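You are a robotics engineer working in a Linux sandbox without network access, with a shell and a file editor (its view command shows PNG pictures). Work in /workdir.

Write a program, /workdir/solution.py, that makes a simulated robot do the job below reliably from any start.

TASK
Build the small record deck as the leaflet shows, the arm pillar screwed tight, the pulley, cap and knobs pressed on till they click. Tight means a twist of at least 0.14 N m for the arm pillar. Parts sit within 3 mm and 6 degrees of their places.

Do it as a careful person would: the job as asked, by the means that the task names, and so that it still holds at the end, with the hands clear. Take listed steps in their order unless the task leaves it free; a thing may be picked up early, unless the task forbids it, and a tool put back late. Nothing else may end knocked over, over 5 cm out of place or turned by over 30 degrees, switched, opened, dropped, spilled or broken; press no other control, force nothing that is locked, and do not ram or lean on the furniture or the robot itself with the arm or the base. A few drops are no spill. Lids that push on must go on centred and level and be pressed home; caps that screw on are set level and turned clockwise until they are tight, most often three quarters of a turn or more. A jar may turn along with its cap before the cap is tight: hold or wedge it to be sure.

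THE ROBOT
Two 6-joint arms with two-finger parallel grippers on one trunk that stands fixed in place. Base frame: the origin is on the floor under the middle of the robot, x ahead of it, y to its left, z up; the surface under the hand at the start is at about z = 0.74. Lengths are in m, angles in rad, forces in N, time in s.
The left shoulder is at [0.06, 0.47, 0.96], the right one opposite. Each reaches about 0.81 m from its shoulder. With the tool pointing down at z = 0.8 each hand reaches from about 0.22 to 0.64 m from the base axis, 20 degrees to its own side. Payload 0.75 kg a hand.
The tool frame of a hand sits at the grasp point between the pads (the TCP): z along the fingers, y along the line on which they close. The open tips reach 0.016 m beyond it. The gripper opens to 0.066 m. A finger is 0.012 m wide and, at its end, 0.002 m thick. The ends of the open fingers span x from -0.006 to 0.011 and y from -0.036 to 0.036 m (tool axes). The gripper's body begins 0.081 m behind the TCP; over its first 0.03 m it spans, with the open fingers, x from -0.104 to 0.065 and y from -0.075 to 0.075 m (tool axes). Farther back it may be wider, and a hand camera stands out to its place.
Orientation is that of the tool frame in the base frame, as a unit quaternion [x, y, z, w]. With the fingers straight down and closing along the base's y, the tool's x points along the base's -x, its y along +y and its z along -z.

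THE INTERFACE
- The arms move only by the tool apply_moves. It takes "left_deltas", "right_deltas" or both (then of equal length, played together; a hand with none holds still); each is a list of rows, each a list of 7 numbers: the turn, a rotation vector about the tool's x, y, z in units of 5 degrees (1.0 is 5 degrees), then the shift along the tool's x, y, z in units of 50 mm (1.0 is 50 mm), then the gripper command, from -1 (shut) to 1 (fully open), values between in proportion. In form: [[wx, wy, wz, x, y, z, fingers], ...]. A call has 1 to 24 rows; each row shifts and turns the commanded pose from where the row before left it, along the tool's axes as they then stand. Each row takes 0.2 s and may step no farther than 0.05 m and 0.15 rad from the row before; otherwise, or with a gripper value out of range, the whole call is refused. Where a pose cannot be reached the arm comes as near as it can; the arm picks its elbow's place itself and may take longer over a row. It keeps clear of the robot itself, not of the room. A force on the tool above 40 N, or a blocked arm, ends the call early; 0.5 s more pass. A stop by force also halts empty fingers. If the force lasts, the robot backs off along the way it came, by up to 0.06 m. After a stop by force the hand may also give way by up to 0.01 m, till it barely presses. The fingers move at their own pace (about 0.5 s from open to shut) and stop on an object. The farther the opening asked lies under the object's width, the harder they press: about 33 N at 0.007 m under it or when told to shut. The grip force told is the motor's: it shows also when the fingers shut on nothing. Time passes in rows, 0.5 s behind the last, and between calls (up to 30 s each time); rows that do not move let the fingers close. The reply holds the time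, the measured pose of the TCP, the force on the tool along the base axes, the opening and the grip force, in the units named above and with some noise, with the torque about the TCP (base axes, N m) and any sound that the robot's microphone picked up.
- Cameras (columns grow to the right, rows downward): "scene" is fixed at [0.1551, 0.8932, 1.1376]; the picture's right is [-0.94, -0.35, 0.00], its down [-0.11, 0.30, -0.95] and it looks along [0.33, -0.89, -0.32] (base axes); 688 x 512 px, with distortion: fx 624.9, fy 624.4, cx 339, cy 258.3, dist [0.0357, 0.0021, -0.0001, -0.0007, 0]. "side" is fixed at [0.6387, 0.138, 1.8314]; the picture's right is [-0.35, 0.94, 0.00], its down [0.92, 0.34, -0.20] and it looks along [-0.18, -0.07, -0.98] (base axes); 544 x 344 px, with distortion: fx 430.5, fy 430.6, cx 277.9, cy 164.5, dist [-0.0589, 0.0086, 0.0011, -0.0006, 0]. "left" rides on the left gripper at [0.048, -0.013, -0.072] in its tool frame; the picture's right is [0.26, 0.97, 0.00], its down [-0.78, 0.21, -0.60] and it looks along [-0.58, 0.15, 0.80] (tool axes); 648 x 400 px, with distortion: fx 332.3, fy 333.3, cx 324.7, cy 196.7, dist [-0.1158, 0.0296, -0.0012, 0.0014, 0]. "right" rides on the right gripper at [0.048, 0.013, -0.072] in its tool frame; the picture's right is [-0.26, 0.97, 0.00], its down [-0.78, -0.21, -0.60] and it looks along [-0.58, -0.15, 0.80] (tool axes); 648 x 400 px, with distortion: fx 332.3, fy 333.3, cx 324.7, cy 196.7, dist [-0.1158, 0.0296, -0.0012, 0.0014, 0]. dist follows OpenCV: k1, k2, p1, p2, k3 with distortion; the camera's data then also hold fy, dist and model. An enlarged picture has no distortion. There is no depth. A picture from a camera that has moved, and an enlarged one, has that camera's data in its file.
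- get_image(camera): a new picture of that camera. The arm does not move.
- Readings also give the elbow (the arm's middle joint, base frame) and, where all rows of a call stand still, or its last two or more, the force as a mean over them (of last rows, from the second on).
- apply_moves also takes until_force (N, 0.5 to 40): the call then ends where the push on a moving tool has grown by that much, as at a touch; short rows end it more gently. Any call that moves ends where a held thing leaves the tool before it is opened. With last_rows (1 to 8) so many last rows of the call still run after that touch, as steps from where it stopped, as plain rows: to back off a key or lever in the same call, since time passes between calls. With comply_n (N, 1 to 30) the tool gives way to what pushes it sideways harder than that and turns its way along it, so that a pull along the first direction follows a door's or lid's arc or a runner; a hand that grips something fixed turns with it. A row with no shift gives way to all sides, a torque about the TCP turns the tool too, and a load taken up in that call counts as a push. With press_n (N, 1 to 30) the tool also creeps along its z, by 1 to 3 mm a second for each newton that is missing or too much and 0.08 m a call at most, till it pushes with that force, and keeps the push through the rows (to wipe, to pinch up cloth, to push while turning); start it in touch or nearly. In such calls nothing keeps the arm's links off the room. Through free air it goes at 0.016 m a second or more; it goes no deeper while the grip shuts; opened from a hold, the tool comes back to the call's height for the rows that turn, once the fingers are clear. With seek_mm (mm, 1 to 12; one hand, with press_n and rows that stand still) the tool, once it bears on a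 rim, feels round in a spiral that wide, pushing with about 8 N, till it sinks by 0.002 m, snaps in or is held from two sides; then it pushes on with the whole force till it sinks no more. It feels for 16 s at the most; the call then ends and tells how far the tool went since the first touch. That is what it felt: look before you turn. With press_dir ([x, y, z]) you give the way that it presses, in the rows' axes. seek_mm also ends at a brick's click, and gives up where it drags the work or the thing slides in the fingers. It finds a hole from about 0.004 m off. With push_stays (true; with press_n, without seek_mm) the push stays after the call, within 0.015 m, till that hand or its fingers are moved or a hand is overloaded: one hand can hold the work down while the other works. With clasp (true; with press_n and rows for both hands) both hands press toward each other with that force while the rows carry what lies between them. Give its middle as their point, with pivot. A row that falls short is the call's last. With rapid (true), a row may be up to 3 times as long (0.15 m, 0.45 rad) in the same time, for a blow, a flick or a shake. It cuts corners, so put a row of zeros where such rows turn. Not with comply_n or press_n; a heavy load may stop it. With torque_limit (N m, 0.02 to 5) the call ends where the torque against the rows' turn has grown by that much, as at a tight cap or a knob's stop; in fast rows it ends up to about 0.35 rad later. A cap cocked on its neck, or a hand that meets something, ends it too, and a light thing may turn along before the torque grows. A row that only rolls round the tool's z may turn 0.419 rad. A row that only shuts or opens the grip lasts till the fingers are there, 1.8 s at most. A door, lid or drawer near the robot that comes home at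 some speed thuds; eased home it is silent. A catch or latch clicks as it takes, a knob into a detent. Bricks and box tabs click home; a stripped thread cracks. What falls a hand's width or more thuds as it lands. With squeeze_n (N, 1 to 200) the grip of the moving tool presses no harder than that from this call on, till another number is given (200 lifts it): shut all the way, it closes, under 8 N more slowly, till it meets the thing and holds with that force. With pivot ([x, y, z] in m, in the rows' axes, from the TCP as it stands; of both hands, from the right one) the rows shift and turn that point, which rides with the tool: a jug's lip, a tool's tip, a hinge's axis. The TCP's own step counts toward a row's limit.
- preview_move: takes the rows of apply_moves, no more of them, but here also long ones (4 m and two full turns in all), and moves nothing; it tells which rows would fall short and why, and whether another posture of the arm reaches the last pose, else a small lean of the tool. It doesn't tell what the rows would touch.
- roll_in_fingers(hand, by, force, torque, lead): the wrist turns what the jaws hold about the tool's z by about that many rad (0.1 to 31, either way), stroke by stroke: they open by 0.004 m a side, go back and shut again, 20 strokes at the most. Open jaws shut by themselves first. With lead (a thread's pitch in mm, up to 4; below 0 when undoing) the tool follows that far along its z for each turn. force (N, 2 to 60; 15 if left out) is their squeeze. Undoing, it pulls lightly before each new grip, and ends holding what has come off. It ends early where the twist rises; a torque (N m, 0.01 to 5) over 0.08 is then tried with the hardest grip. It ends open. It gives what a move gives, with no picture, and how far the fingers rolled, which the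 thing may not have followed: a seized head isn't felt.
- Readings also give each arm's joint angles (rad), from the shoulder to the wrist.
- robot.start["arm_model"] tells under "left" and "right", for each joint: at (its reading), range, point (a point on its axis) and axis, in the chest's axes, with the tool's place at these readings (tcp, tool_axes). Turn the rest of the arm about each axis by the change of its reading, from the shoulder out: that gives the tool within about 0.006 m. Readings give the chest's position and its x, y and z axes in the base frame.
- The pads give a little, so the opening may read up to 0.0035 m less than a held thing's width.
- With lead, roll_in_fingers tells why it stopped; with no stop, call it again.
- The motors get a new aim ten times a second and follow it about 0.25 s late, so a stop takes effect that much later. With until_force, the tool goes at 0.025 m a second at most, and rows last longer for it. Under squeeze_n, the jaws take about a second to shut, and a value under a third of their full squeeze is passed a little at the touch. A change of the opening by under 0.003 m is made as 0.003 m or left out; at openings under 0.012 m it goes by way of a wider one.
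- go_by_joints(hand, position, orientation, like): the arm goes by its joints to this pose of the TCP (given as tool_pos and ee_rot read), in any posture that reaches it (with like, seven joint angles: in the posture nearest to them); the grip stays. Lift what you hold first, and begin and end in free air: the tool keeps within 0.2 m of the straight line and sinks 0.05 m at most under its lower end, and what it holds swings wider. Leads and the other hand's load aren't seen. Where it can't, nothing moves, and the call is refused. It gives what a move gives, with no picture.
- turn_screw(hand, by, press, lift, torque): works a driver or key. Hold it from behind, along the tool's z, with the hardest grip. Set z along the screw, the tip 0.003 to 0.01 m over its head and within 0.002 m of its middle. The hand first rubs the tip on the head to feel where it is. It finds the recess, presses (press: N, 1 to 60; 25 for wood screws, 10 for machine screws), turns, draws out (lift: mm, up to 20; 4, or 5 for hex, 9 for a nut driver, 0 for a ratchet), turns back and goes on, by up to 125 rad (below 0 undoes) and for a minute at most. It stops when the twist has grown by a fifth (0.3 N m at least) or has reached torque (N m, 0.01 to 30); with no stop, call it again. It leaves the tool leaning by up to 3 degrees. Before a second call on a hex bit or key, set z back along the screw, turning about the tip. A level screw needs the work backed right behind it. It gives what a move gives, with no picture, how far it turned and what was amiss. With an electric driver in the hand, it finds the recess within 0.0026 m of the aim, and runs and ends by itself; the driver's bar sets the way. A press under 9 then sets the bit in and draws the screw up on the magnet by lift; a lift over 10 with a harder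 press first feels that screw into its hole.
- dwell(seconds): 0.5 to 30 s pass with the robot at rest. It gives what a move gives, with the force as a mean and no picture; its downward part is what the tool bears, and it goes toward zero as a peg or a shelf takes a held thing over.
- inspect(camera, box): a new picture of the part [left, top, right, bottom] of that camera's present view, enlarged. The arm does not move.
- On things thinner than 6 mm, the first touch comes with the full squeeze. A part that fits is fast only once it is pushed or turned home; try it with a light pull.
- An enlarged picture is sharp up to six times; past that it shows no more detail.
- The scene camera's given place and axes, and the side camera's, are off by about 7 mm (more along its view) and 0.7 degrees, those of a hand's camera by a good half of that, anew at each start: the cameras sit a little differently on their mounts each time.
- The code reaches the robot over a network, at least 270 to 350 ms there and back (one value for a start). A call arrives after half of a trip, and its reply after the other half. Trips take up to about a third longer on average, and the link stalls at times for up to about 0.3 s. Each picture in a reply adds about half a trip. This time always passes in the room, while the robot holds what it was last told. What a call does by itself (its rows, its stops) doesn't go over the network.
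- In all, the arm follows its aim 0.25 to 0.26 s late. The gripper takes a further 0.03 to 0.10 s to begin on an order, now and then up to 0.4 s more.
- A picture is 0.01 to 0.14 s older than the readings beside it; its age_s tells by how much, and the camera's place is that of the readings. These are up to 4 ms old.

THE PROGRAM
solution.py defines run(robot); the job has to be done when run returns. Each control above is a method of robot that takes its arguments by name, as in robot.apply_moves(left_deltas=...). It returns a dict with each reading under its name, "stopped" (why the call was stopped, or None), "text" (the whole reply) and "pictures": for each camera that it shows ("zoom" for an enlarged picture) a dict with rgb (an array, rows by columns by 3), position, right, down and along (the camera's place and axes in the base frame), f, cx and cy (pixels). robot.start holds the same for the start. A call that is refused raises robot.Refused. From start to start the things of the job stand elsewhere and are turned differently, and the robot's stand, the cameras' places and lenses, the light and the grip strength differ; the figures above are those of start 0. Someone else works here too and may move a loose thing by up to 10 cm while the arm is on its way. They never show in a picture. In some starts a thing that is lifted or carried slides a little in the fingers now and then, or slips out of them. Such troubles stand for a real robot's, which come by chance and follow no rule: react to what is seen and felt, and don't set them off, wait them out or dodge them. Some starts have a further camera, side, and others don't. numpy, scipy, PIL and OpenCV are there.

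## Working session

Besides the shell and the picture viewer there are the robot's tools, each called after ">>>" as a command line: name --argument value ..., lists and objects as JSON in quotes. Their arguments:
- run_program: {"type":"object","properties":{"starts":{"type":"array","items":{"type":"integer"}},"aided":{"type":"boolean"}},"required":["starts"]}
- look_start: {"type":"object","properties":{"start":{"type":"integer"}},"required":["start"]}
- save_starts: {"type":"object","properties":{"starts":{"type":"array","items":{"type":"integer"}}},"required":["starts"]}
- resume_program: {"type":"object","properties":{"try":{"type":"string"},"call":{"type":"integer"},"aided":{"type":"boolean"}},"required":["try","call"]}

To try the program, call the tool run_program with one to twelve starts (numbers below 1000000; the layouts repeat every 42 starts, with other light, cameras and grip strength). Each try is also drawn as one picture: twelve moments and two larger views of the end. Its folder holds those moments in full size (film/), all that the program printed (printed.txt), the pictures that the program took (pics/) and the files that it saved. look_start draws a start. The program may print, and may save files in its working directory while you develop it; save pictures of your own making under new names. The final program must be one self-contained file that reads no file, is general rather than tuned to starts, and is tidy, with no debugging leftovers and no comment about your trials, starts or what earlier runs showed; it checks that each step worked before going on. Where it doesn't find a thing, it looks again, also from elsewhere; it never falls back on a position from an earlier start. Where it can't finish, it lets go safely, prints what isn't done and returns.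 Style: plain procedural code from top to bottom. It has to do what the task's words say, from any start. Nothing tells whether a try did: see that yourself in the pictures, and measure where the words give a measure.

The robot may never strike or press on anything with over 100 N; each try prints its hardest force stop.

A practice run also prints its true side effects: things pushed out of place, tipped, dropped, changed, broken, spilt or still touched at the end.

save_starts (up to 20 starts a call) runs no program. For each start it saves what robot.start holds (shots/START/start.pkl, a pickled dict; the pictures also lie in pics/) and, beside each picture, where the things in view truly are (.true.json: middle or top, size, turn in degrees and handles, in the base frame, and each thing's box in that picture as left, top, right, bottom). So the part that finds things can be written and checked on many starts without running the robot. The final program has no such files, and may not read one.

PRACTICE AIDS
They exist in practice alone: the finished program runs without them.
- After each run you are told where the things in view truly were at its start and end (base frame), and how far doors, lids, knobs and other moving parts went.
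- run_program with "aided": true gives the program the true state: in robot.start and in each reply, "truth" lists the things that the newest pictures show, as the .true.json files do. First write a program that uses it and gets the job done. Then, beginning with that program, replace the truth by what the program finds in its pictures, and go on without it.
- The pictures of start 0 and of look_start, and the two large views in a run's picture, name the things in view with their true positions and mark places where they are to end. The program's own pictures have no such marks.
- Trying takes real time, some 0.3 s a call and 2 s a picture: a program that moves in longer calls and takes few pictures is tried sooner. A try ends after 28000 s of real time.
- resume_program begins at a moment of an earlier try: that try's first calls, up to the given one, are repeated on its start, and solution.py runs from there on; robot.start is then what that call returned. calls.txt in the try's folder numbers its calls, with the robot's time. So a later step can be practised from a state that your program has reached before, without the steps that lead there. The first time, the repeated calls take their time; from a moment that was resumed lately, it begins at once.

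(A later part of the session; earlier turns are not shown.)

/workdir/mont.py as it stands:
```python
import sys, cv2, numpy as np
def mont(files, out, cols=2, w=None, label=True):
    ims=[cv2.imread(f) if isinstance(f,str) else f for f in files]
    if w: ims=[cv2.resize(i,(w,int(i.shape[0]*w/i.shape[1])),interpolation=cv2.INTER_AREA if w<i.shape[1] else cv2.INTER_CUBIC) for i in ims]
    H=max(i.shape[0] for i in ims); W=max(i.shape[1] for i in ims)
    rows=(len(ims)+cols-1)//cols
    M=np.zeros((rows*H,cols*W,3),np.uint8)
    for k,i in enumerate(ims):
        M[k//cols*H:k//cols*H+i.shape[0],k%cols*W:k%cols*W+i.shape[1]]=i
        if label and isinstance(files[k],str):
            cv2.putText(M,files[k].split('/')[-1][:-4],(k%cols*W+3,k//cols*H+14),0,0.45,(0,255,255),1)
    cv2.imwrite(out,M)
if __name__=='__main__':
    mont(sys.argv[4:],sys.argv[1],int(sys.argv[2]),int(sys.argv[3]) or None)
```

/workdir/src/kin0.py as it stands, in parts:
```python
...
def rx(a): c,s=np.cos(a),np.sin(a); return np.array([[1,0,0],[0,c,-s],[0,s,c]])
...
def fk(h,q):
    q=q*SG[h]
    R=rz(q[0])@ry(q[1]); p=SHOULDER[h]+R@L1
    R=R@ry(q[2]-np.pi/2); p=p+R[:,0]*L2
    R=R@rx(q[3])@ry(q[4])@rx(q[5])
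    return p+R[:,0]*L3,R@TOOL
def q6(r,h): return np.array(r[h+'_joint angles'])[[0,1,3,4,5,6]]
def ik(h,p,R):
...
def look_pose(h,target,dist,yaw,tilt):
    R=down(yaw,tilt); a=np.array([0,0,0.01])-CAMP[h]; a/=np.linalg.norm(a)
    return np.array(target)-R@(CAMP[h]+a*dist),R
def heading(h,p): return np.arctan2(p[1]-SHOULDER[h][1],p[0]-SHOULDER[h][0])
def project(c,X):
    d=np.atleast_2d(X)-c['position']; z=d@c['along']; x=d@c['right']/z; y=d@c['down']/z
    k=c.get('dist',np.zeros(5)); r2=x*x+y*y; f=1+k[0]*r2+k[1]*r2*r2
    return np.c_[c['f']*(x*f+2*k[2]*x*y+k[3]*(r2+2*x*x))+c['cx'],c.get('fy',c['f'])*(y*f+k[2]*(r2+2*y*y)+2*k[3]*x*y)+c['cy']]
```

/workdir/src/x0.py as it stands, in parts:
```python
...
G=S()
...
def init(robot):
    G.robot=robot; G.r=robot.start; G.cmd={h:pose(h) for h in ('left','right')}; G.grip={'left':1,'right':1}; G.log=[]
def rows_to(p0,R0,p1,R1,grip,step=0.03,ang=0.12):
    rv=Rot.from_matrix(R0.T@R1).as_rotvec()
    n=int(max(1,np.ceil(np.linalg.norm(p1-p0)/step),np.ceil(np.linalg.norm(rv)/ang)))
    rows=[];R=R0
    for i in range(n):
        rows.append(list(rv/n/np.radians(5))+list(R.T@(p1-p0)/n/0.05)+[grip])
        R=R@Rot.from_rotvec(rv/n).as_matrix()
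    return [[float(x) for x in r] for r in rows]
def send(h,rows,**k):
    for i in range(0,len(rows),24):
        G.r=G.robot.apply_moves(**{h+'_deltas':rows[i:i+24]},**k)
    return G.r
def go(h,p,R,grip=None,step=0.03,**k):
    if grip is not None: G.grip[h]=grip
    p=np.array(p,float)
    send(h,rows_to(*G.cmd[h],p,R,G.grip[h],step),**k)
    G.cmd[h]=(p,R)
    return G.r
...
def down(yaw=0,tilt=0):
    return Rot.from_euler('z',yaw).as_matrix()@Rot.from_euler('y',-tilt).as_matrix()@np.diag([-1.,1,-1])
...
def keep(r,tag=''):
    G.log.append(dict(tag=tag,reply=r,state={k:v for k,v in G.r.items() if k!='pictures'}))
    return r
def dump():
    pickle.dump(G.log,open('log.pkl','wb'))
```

View /workdir/tmp/a.png

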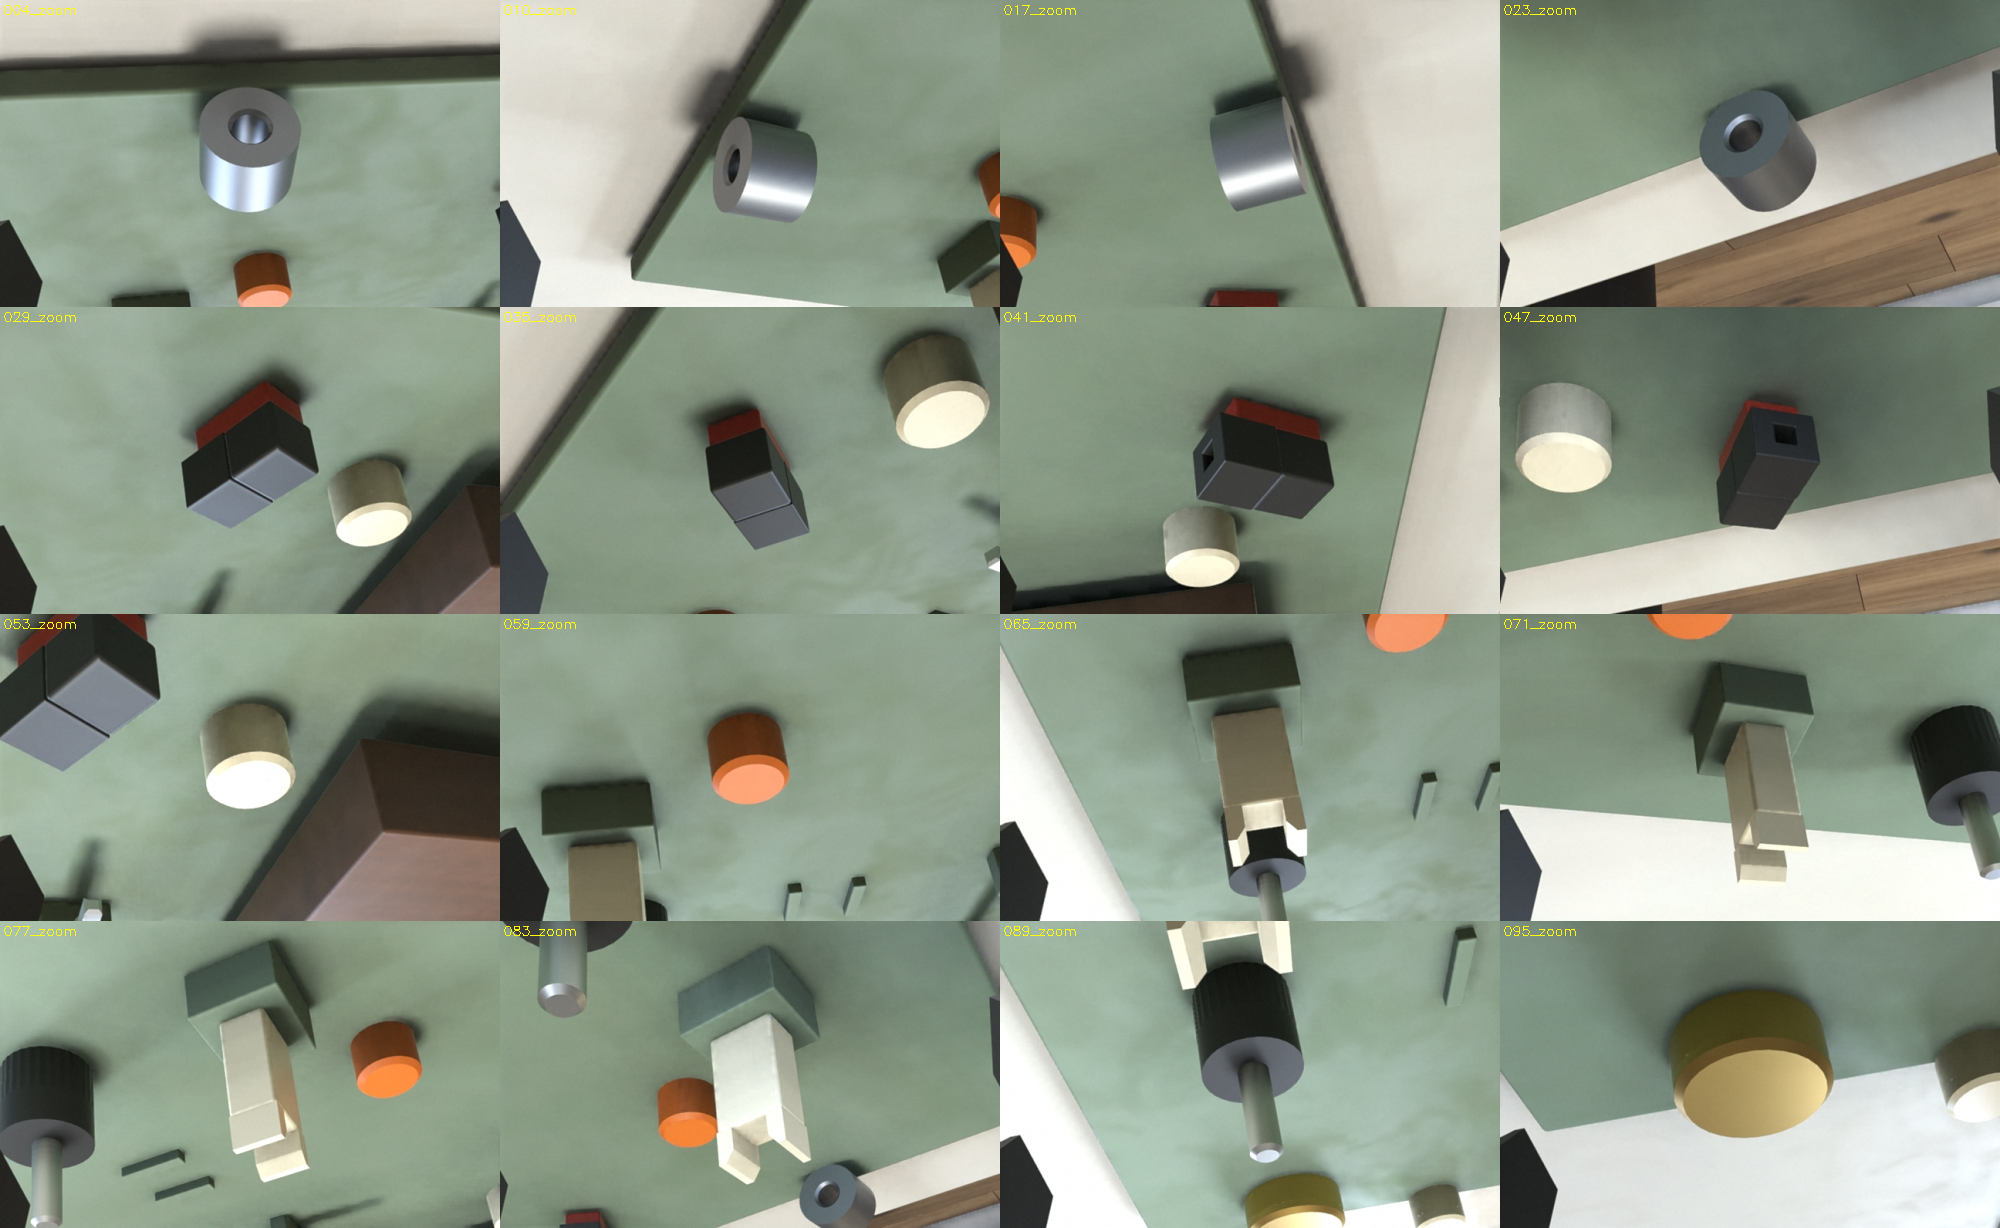

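View /workdir/tmp/b.png

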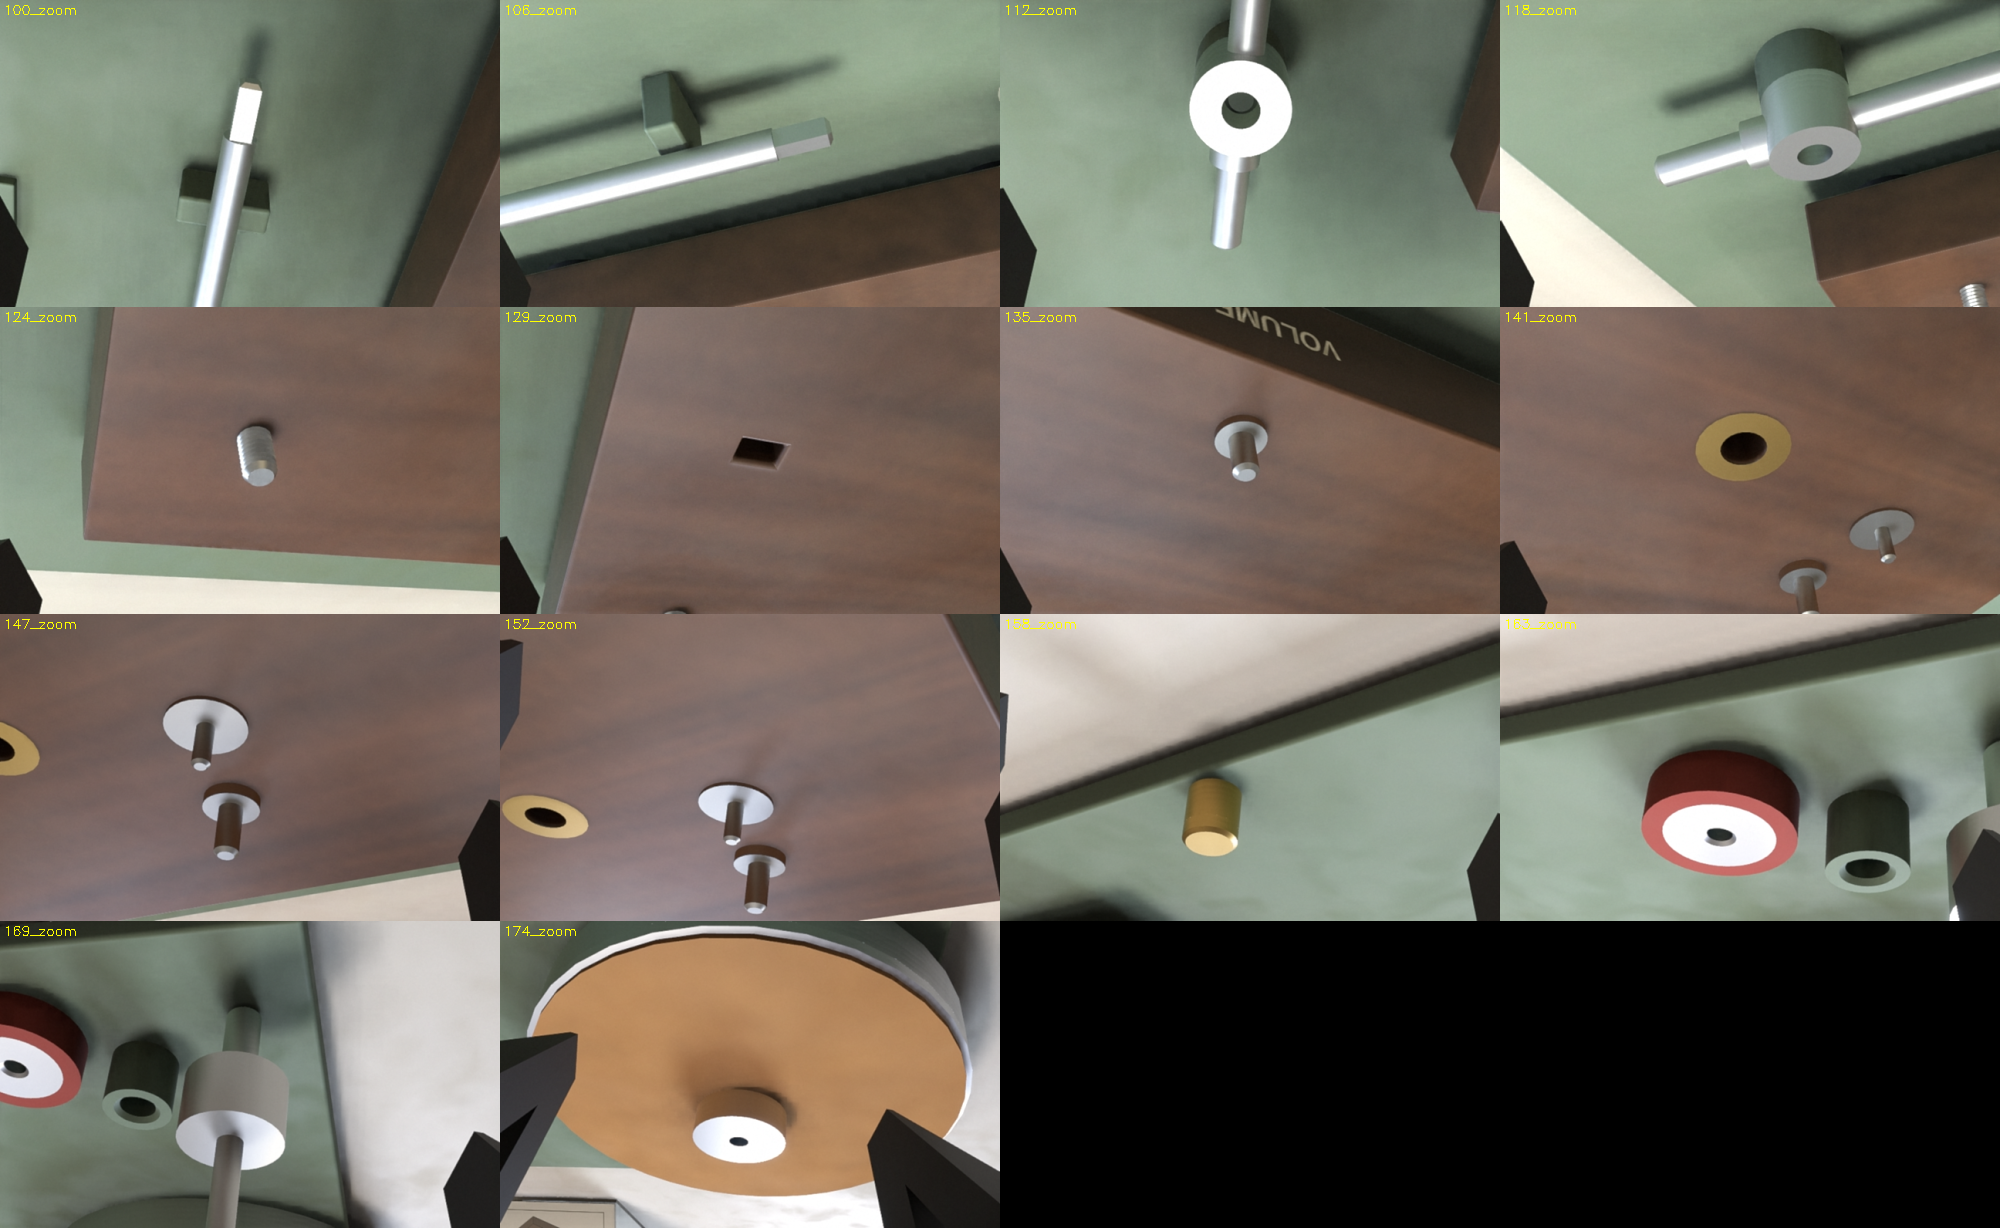

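```bash
cd /workdir; python3 - <<'EOF'
exec(open('src/x0.py').read()); exec(open('src/kin0.py').read())
import re
L=pickle.load(open('runs/004_start4/log.pkl','rb'))
lines=[l for l in open('runs/004_start4/printed.txt') if 'qc' in l]
for i,(e,l) in enumerate(zip(L[::2],lines)):
    h=list(e['reply']['pictures'])[0]
    q=np.array([float(x) for x in re.search(r'qc \[(.*?)\]',l).group(1).split()])
    p,R=fk(h,q); s=e['state']
    pm,Rm=fk(h,q6(s,h))
    extra=[k for k in s if not k.startswith(('left_','right_','chest')) and k not in ('t','text','stopped','truth')]
    print(h,e['tag'],np.round((np.array(s[h+'_tool_pos'])-p)*1000,1),np.round(np.degrees(Rot.from_matrix(Rot.from_quat(s[h+'_ee_rot']).as_matrix()@R.T).as_rotvec()),1),'fk',np.round((pm-s[h+'_tool_pos'])*1000,1),s['stopped'],[k for k in extra if 'allow' not in k])
print(L[0]['state']['text'])
EOF
head -12 runs/004_start4/calls.txt
```

```text
right counterweight [ 3.8  2.4 23.5] [ 1.2 -0.4  0.3] fk [0.2 0.1 0.1] None ['right hand out of reach, approached as far as the arm can']
right counterweight [ 1.7  2.4 24.4] [ 0.8 -0.3 -0.2] fk [-0.   0.  -0.4] None []
right counterweight [ 2.2  3.2 22.3] [ 0.9 -0.4  0.1] fk [-0.1 -0.1 -0.1] None []
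right counterweight [ 1.7  1.9 22.4] [ 0.8 -0.5 -0.3] fk [-0.3 -0.3 -0.2] None []
right headshell [ 3.1  2.1 23.9] [ 0.8 -0.5 -0.1] fk [0.1 0.2 0.1] None []
right headshell [ 2.   3.2 26.6] [ 1.  -0.4 -0.1] fk [ 0.2 -0.1 -0.3] None []
right headshell [ 1.7  2.9 23. ] [ 0.9 -0.7 -0. ] fk [ 0.2 -0.3 -0.1] None []
right headshell [ 1.   3.6 24.8] [ 1.  -0.3 -0.3] fk [ 0.2  0.  -0.6] None []
right deck knob [ 2.2  3.2 24.8] [ 1.1 -0.4  0.3] fk [-0.1 -0.5 -0.1] None []
right pivot cap [ 1.8  4.6 24. ] [ 0.9 -0.5 -0.1] fk [ 0.1 -0.2  0. ] None []
right arm rest [ 2.   3.4 22.4] [ 1.  -0.4  0. ] fk [-0.2  0.2 -0.5] None []
right arm rest [ 2.6  3.3 23.8] [ 0.7 -0.2 -0.1] fk [0.  0.  0.2] None []
right arm rest [ 1.3  4.  23.4] [ 1.2 -0.4  0.1] fk [-0.2  0.  -0.4] None []
right arm rest [ 1.4  2.8 20.8] [ 1.2 -0.2 -0.1] fk [-0.1 -0.5 -0.1] None []
right arm pillar [ 2.1  3.9 24.4] [ 1.1 -0.3  0. ] fk [-0.2  0.4  0. ] None []
right record weight [ 1.1  5.8 24. ] [ 1.1 -0.1  0.3] fk [ 0.3 -0.1 -0.1] None []
right tone arm [-0.1  2.4 26.9] [ 0.8 -0.4 -0.1] fk [-0.   0.2  0. ] None []
right tone arm [ 1.   4.9 23.6] [ 0.8 -0.4  0.2] fk [-0.4 -0.4 -0.4] None []
right tone arm [ 0.7  3.7 25.3] [ 1.  -0.4  0.2] fk [-0.1  0.4  0.4] None []
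right tone arm [ 0.5  4.3 23.4] [ 0.8 -0.5  0.1] fk [-0.3 -0.3 -0.6] None []
right plinth [ 1.2  1.8 26.6] [ 0.9 -0.3  0. ] fk [-0.2  0.3 -0. ] None []
right plinth [ 2.1  1.7 25.8] [ 1.  -0.5  0.2] fk [-0.4  0.2 -0.2] None []
right plinth [ 2.4  0.9 26.4] [ 0.8 -0.7 -0. ] fk [-0.6  0.1 -0.4] None []
right plinth [-0.4  3.3 28.4] [ 0.6 -0.3  0.2] fk [-0.3  0.   0.4] None []
left plinth [ 0.5 -2.2  7.6] [-0.4 -0.5  0.2] fk [-0.4 -0.1 -0.4] None []
left plinth [ 3.5  1.5 -1.9] [0.5 0.4 0.3] fk [-0.1 -0.4  0.3] None []
left motor pulley [ 4.3 -2.8  8.6] [-0.5 -0.7  0.5] fk [ 0.4 -0.4 -0.1] None []
left idler wheel [ 3.6 -2.5 14.8] [-1.1 -0.4  0.1] fk [-0.  -0.2 -0.1] None ['left hand out of reach, approached as far as the arm can']
left platter spindle [ 2.2 -4.  14.7] [-1.  -0.5  0.1] fk [-0.2  0.2 -0.2] None []
left deck platter [ 0.9 -4.9 15. ] [-0.8 -0.2 -0.6] fk [ 0.1 -0.4  0.2] None []
t: 4.1
left_tool_pos: [0.3224, 0.1482, 1.0653]
left_ee_rot: [0.0, 1.0, 0.003, -0.004]
left_ft_force: [-1.5, 0.9, -1.3]
left_moment: [-0.06, -0.06, 0.01]
left_finger_gap: 0.066
left_grip_force: 0.1
left_joint angles: [0.887, 0.201, 0.0, 1.293, 0.0, 1.658, 0.885]
left_elbow: [0.1349, 0.3781, 1.242]
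right_tool_pos: [0.3023, -0.3681, 0.8372]
right_ee_rot: [-0.169, 0.952, 0.053, 0.248]
right_ft_force: [0.1, 1.5, 2.4]
right_moment: [-0.08, 0.15, -0.02]
right_finger_gap: 0.066
right_grip_force: 0.1
right_joint angles: [0.405, -0.176, 0.0, 2.759, -0.192, 0.047, 0.241]
right_elbow: [0.0651, -0.4683, 1.2661]
right hand out of reach, approached as far as the arm can: row 2 (row 2: the arm can't take that pose from this posture; short by 0.017 m and 0.0 rad)
right joints allow a turn about the tool's z of: [2.618, -2.618]
chest position: [0.0001, 0.0, 0.9601]
chest axes: [[1.0, 0.0, 0.0], [0.0, 1.0, 0.0], [0.0, 0.0, 1.0]]
1 2.9 s apply_moves
2 4.1 s apply_moves
3 4.5 s get_image
4 4.9 s inspect
5 6.5 s apply_moves
6 9.3 s apply_moves
7 10.6 s apply_moves
8 10.9 s get_image
9 11.3 s inspect
10 12.7 s apply_moves
11 17.6 s apply_moves
12 18.8 s apply_moves
```

```bash
cd /workdir; cat src/x0.py src/kin0.py > solution.py; cat >> solution.py <<'EOF'
def run(robot):
    init(robot); T={}
    for t in G.r['truth']: T.setdefault(t['name'],t)
    rng=np.random.default_rng(1); D=[]
    keep(robot.start,'start')
    c=np.array(T['deck plinth']['centre'])
    def goq(h,q,still=0):
        q0=ik(h,*G.cmd[h]); n=int(max(1,np.ceil(np.abs(q-q0).max()/0.06))); rows=[]; P=G.cmd[h]
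        for i in range(1,n+1):
            Q=fk(h,q0+(q-q0)*i/n); rows+=rows_to(*P,*Q,1,0.049,0.149); P=Q
        rows+=[[0,0,0,0,0,0,1]]*still
        send(h,rows); G.cmd[h]=P
        D.append((h,q,still,{k:v for k,v in G.r.items() if k not in('truth','pictures')}))
        if 'reach' in G.r['text']: print('SHORT',G.r['text'][-400:])
    go('left',[0.3,0.35,1.0],down(0))
    for h in ('right','left'):
        n=0
        while n<14:
            tg=c+np.r_[rng.uniform(-0.06,0.06,2),0.01]
            p,R=look_pose(h,tg,rng.uniform(0.2,0.33),heading(h,c)+rng.uniform(-1.3,1.3)*(n%2),rng.uniform(-0.3,0.5))
            R=R@rx(rng.uniform(-0.2,0.2))
            q=ik(h,p,R)
            if q is None or q[2]<0.5 or q[4]<0.3 or p[2]<0.85 or p[2]>1.0 or abs(q[5])>2.5 or q[4]>2 or p[0]>c[0]+0.05 or p[0]<0.25: continue
            n+=1
            goq(h,q,n%3*2)
            keep(robot.get_image(camera=h),'plinth')
            for k in range(5):
                goq(h,q+rng.uniform(-1,1,6)*[0.015,0.03,0.04,0.04,0.04,0.03]*(1 if k<4 else 0),2*(k%2))
        s=1 if h=='left' else -1
        goq(h,ik(h,np.array([0.3,0.35*s,1.0]),down(0)))
    cam=robot.start['pictures']['scene']; h='right'; a=np.arctan2(cam['along'][1],cam['along'][0])
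    for yaw,g in ((a-np.pi/2,1),(a-np.pi/2,-1),(a,1),(a,-0.3)):
        p=np.array([0.36,-0.2,0.98]); go(h,p,down(yaw),g); go(h,p,down(yaw),g)
        u=project(cam,p+[0,0,0.09])[0]
        keep(robot.inspect(camera='scene',box=[int(u[0]-170),max(0,int(u[1]-127)),int(u[0]+170),int(u[1]+127)]),'gripper')
        keep(robot.get_image(camera=h),'fingers')
    dump(); pickle.dump(D,open('D.pkl','wb'))
EOF
```

```text
(no output)
```

>>> run_program --starts '[5,9]' --aided true

```text
start 5: the program ran to its end; ended at 341 s after 222 calls; force stops 0; side effects: none; picture: runs/005_start5/film.png
truly, at the start (base frame, m): deck plinth middle [0.465, -0.04, 0.776], turned -90.0 degrees; idler wheel middle [0.375, 0.249, 0.756], turned -88.0 degrees; platter spindle middle [0.326, 0.288, 0.785], turned 83.0 degrees; deck platter middle [0.515, 0.257, 0.767], turned -94.0 degrees; record weight middle [0.632, -0.34, 0.758], turned -83.0 degrees; arm rest middle [0.43, -0.375, 0.776], turned -90.0 degrees; tone arm middle [0.513, -0.235, 0.77], turned -90.0 degrees; counterweight middle [0.515, -0.357, 0.762], turned -117.0 degrees; headshell middle [0.379, -0.366, 0.76], turned -149.0 degrees; motor pulley middle [0.612, -0.085, 0.757], turned 35.0 degrees; arm pillar middle [0.573, -0.357, 0.763], turned -104.0 degrees; pivot cap middle [0.568, -0.285, 0.757], turned -176.0 degrees; deck knob middle [0.304, 0.042, 0.753], turned 102.0 degrees; deck knob middle [0.366, -0.261, 0.758], turned 120.0 degrees; record deck parts board middle [0.475, -0.04, 0.756], turned -90.0 degrees
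truly, at the end (base frame, m): deck plinth middle [0.465, -0.04, 0.776], turned -90.0 degrees; idler wheel middle [0.375, 0.249, 0.756], turned -88.0 degrees; platter spindle middle [0.326, 0.288, 0.785], turned 83.0 degrees; deck platter middle [0.515, 0.257, 0.767], turned -94.0 degrees; record weight middle [0.632, -0.34, 0.758], turned -83.0 degrees; arm rest middle [0.43, -0.375, 0.776], turned -90.0 degrees; tone arm middle [0.513, -0.235, 0.77], turned -90.0 degrees; counterweight middle [0.515, -0.357, 0.762], turned -117.0 degrees; headshell middle [0.379, -0.366, 0.76], turned -149.0 degrees; motor pulley middle [0.612, -0.085, 0.757], turned 35.0 degrees; arm pillar middle [0.573, -0.357, 0.763], turned -104.0 degrees; pivot cap middle [0.568, -0.285, 0.757], turned -176.0 degrees; deck knob middle [0.304, 0.042, 0.753], turned 102.0 degrees; deck knob middle [0.366, -0.261, 0.758], turned 120.0 degrees; record deck parts board middle [0.475, -0.04, 0.756], turned -90.0 degrees

start 9: the program ran to its end; ended at 349 s after 217 calls; force stops 0; side effects: none; picture: runs/005_start9/film.png
truly, at the start (base frame, m): deck plinth middle [0.415, -0.09, 0.776], turned -90.0 degrees; idler wheel middle [0.288, 0.299, 0.756], turned -20.0 degrees; platter spindle middle [0.348, 0.296, 0.785], turned -155.0 degrees; deck platter middle [0.511, 0.235, 0.767], turned 1.0 degrees; record weight middle [0.58, -0.434, 0.758], turned -112.0 degrees; arm rest middle [0.38, -0.425, 0.776], turned -90.0 degrees; tone arm middle [0.463, -0.285, 0.77], turned -90.0 degrees; counterweight middle [0.319, -0.318, 0.762], turned 64.0 degrees; headshell middle [0.28, -0.434, 0.76], turned -163.0 degrees; motor pulley middle [0.528, 0.088, 0.757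], turned -16.0 degrees; arm pillar middle [0.527, -0.422, 0.763], turned -84.0 degrees; pivot cap middle [0.412, -0.367, 0.757], turned -2.0 degrees; deck knob middle [0.605, -0.087, 0.751], turned -64.0 degrees; deck knob middle [0.567, -0.338, 0.758], turned -24.0 degrees; record deck parts board middle [0.425, -0.09, 0.756], turned -90.0 degrees
truly, at the end (base frame, m): deck plinth middle [0.415, -0.09, 0.776], turned -90.0 degrees; idler wheel middle [0.288, 0.299, 0.756], turned -20.0 degrees; platter spindle middle [0.348, 0.296, 0.785], turned -155.0 degrees; deck platter middle [0.511, 0.235, 0.767], turned 1.0 degrees; record weight middle [0.58, -0.434, 0.758], turned -112.0 degrees; arm rest middle [0.38, -0.425, 0.776], turned -90.0 degrees; tone arm middle [0.463, -0.285, 0.77], turned -90.0 degrees; counterweight middle [0.319, -0.318, 0.762], turned 64.0 degrees; headshell middle [0.28, -0.434, 0.76], turned -163.0 degrees; motor pulley middle [0.528, 0.088, 0.757], turned -16.0 degrees; arm pillar middle [0.527, -0.422, 0.763], turned -84.0 degrees; pivot cap middle [0.412, -0.367, 0.757], turned -2.0 degrees; deck knob middle [0.605, -0.087, 0.751], turned -64.0 degrees; deck knob middle [0.567, -0.338, 0.758], turned -24.0 degrees; record deck parts board middle [0.425, -0.09, 0.756], turned -90.0 degrees
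```

```bash
cd /workdir; cat runs/005_start*/printed.txt | head -20; cat > exp/fric.py <<'EOF'
exec(open('src/x0.py').read()); exec(open('src/kin0.py').read())
import cv2
def jac(h,q):
    p,R=fk(h,q); J=np.zeros((6,6))
    for j in range(6):
        d=np.zeros(6); d[j]=1e-5; p2,R2=fk(h,q+d); J[:3,j]=(p2-p)/1e-5; J[3:,j]=Rot.from_matrix(R2@R.T).as_rotvec()/1e-5
    return J
img=np.full((1200,1800,3),255,np.uint8)
for si,run in enumerate(('005_start5','005_start9')):
  D=pickle.load(open(f'runs/{run}/D.pkl','rb'))
  for hi,h in enumerate(('right','left')):
    d=[x for x in D if x[0]==h]
    Q=np.array([x[1] for x in d]); M=np.array([q6(x[3],h) for x in d]); st=np.array([x[2] for x in d])
    E=M-Q; need=Q[1:]-M[:-1]; 
    Tq=np.array([jac(h,m).T@np.r_[x[3][h+'_ft_force'],x[3][h+'_moment']] for m,x in zip(M,d)])
    print(run,h)
    for j in range(6):
        up=need[:,j]>0.025; dn=need[:,j]<-0.025
        A=np.c_[E[:,j],np.ones(len(E))]; k=np.linalg.lstsq(A,Tq[:,j],rcond=None)[0]
        e=E[1:,j]*1000; s=st[1:]
        print(j,'up %.1f+-%.1f (still %.1f) dn %.1f+-%.1f (still %.1f)'%(e[up].mean(),e[up].std(),e[up&(s>0)].mean(),e[dn].mean(),e[dn].std(),e[dn&(s>0)].mean()),'kp',k,'res mrad %.1f'%((Tq[:,j]-A@k).std()/k[0]*1000))
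        o=np.array([j*300+150,(si*2+hi)*300+150])
        cv2.line(img,tuple(o-[140,0]),tuple(o+[140,0]),(200,200,200)); cv2.line(img,tuple(o-[0,140]),tuple(o+[0,140]),(200,200,200))
        for a,b,ss in zip(need[:,j],e,s):
            cv2.circle(img,(int(o[0]+np.clip(a*2000,-140,140)),int(o[1]-b*5)),2,(0,0,255) if ss else (255,0,0),-1)
cv2.imwrite('tmp/a.png',img)
EOF
python3 exp/fric.py; P=runs/005_start5/pics;  python3 mont.py tmp/b.png 4 0 $(ls $P/*zoom.png) $(ls $P/*right.png | tail -4)
```

```text
005_start5 right
0 up -4.6+-1.2 (still -4.4) dn -0.8+-4.6 (still 2.5) kp [26.6759 -0.0019] res mrad 10.2
1 up -8.3+-3.0 (still -8.6) dn 29.5+-6.2 (still 30.3) kp [14.1401  0.1478] res mrad 58.9
2 up -11.8+-5.8 (still -13.6) dn 5.5+-5.9 (still 6.3) kp [102.8127   0.3764] res mrad 13.2
3 up -1.4+-3.6 (still -0.5) dn 4.8+-2.7 (still 5.1) kp [ 6.0549 -0.0069] res mrad 19.9
4 up -3.4+-4.1 (still -2.8) dn 10.1+-5.5 (still 10.0) kp [28.6603 -0.1303] res mrad 37.7
5 up -8.2+-4.7 (still -6.1) dn 0.3+-4.3 (still 1.1) kp [1.6555 0.0035] res mrad 15.6
005_start5 left
0 up -2.5+-2.4 (still -2.5) dn 2.6+-1.2 (still 2.6) kp [32.9542  0.0106] res mrad 9.2
1 up -12.2+-4.2 (still -10.9) dn 24.1+-6.0 (still 24.7) kp [9.6848 0.2905] res mrad 77.3
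2 up -6.7+-6.4 (still -5.1) dn 11.2+-7.5 (still 10.5) kp [111.1701  -0.1981] res mrad 10.9
3 up -2.9+-3.9 (still -0.6) dn 3.9+-4.5 (still 1.4) kp [4.2769 0.0039] res mrad 32.8
4 up -3.6+-5.8 (still -2.2) dn 5.8+-6.4 (still 3.5) kp [-33.424    0.0635] res mrad -29.6
5 up -6.7+-3.7 (still -6.5) dn 3.5+-4.2 (still 2.4) kp [ 1.0712 -0.0009] res mrad 28.7
005_start9 right
0 up 0.4+-1.6 (still -0.0) dn 6.9+-3.1 (still 6.4) kp [16.8088 -0.0435] res mrad 17.8
1 up -4.8+-4.7 (still -4.4) dn 28.8+-6.7 (still 28.0) kp [12.5651  0.1014] res mrad 57.2
2 up -15.5+-7.3 (still -14.1) dn 2.0+-7.3 (still 0.9) kp [79.1377  0.6126] res mrad 15.9
3 up -10.6+-5.8 (still -8.5) dn -3.5+-4.5 (still -7.8) kp [2.1674 0.0124] res mrad 58.3
4 up 2.4+-4.9 (still 1.8) dn 12.2+-5.9 (still 10.6) kp [15.151  -0.1059] res mrad 65.4
5 up 0.6+-4.0 (still 1.1) dn 11.0+-8.5 (still 14.2) kp [ 0.5616 -0.0007] res mrad 48.7
005_start9 left
0 up -2.0+-1.0 (still -2.3) dn 1.1+-2.2 (still 1.2) kp [ 8.1729 -0.0372] res mrad 38.2
1 up -11.1+-2.3 (still -11.8) dn 28.1+-5.3 (still 27.9) kp [15.0545  0.0752] res mrad 63.8
2 up -8.1+-6.7 (still -9.2) dn 9.3+-4.8 (still 9.6) kp [89.9335 -0.0686] res mrad 16.4
3 up -5.7+-2.7 (still -5.5) dn 1.5+-3.3 (still 1.3) kp [4.8644 0.0274] res mrad 24.3
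4 up -0.8+-4.6 (still -1.8) dn 8.4+-3.4 (still 7.8) kp [-2.9296 -0.1247] res mrad -398.9
5 up -6.7+-4.3 (still -6.8) dn 3.7+-4.4 (still 2.7) kp [2.2801 0.0013] res mrad 12.4
```

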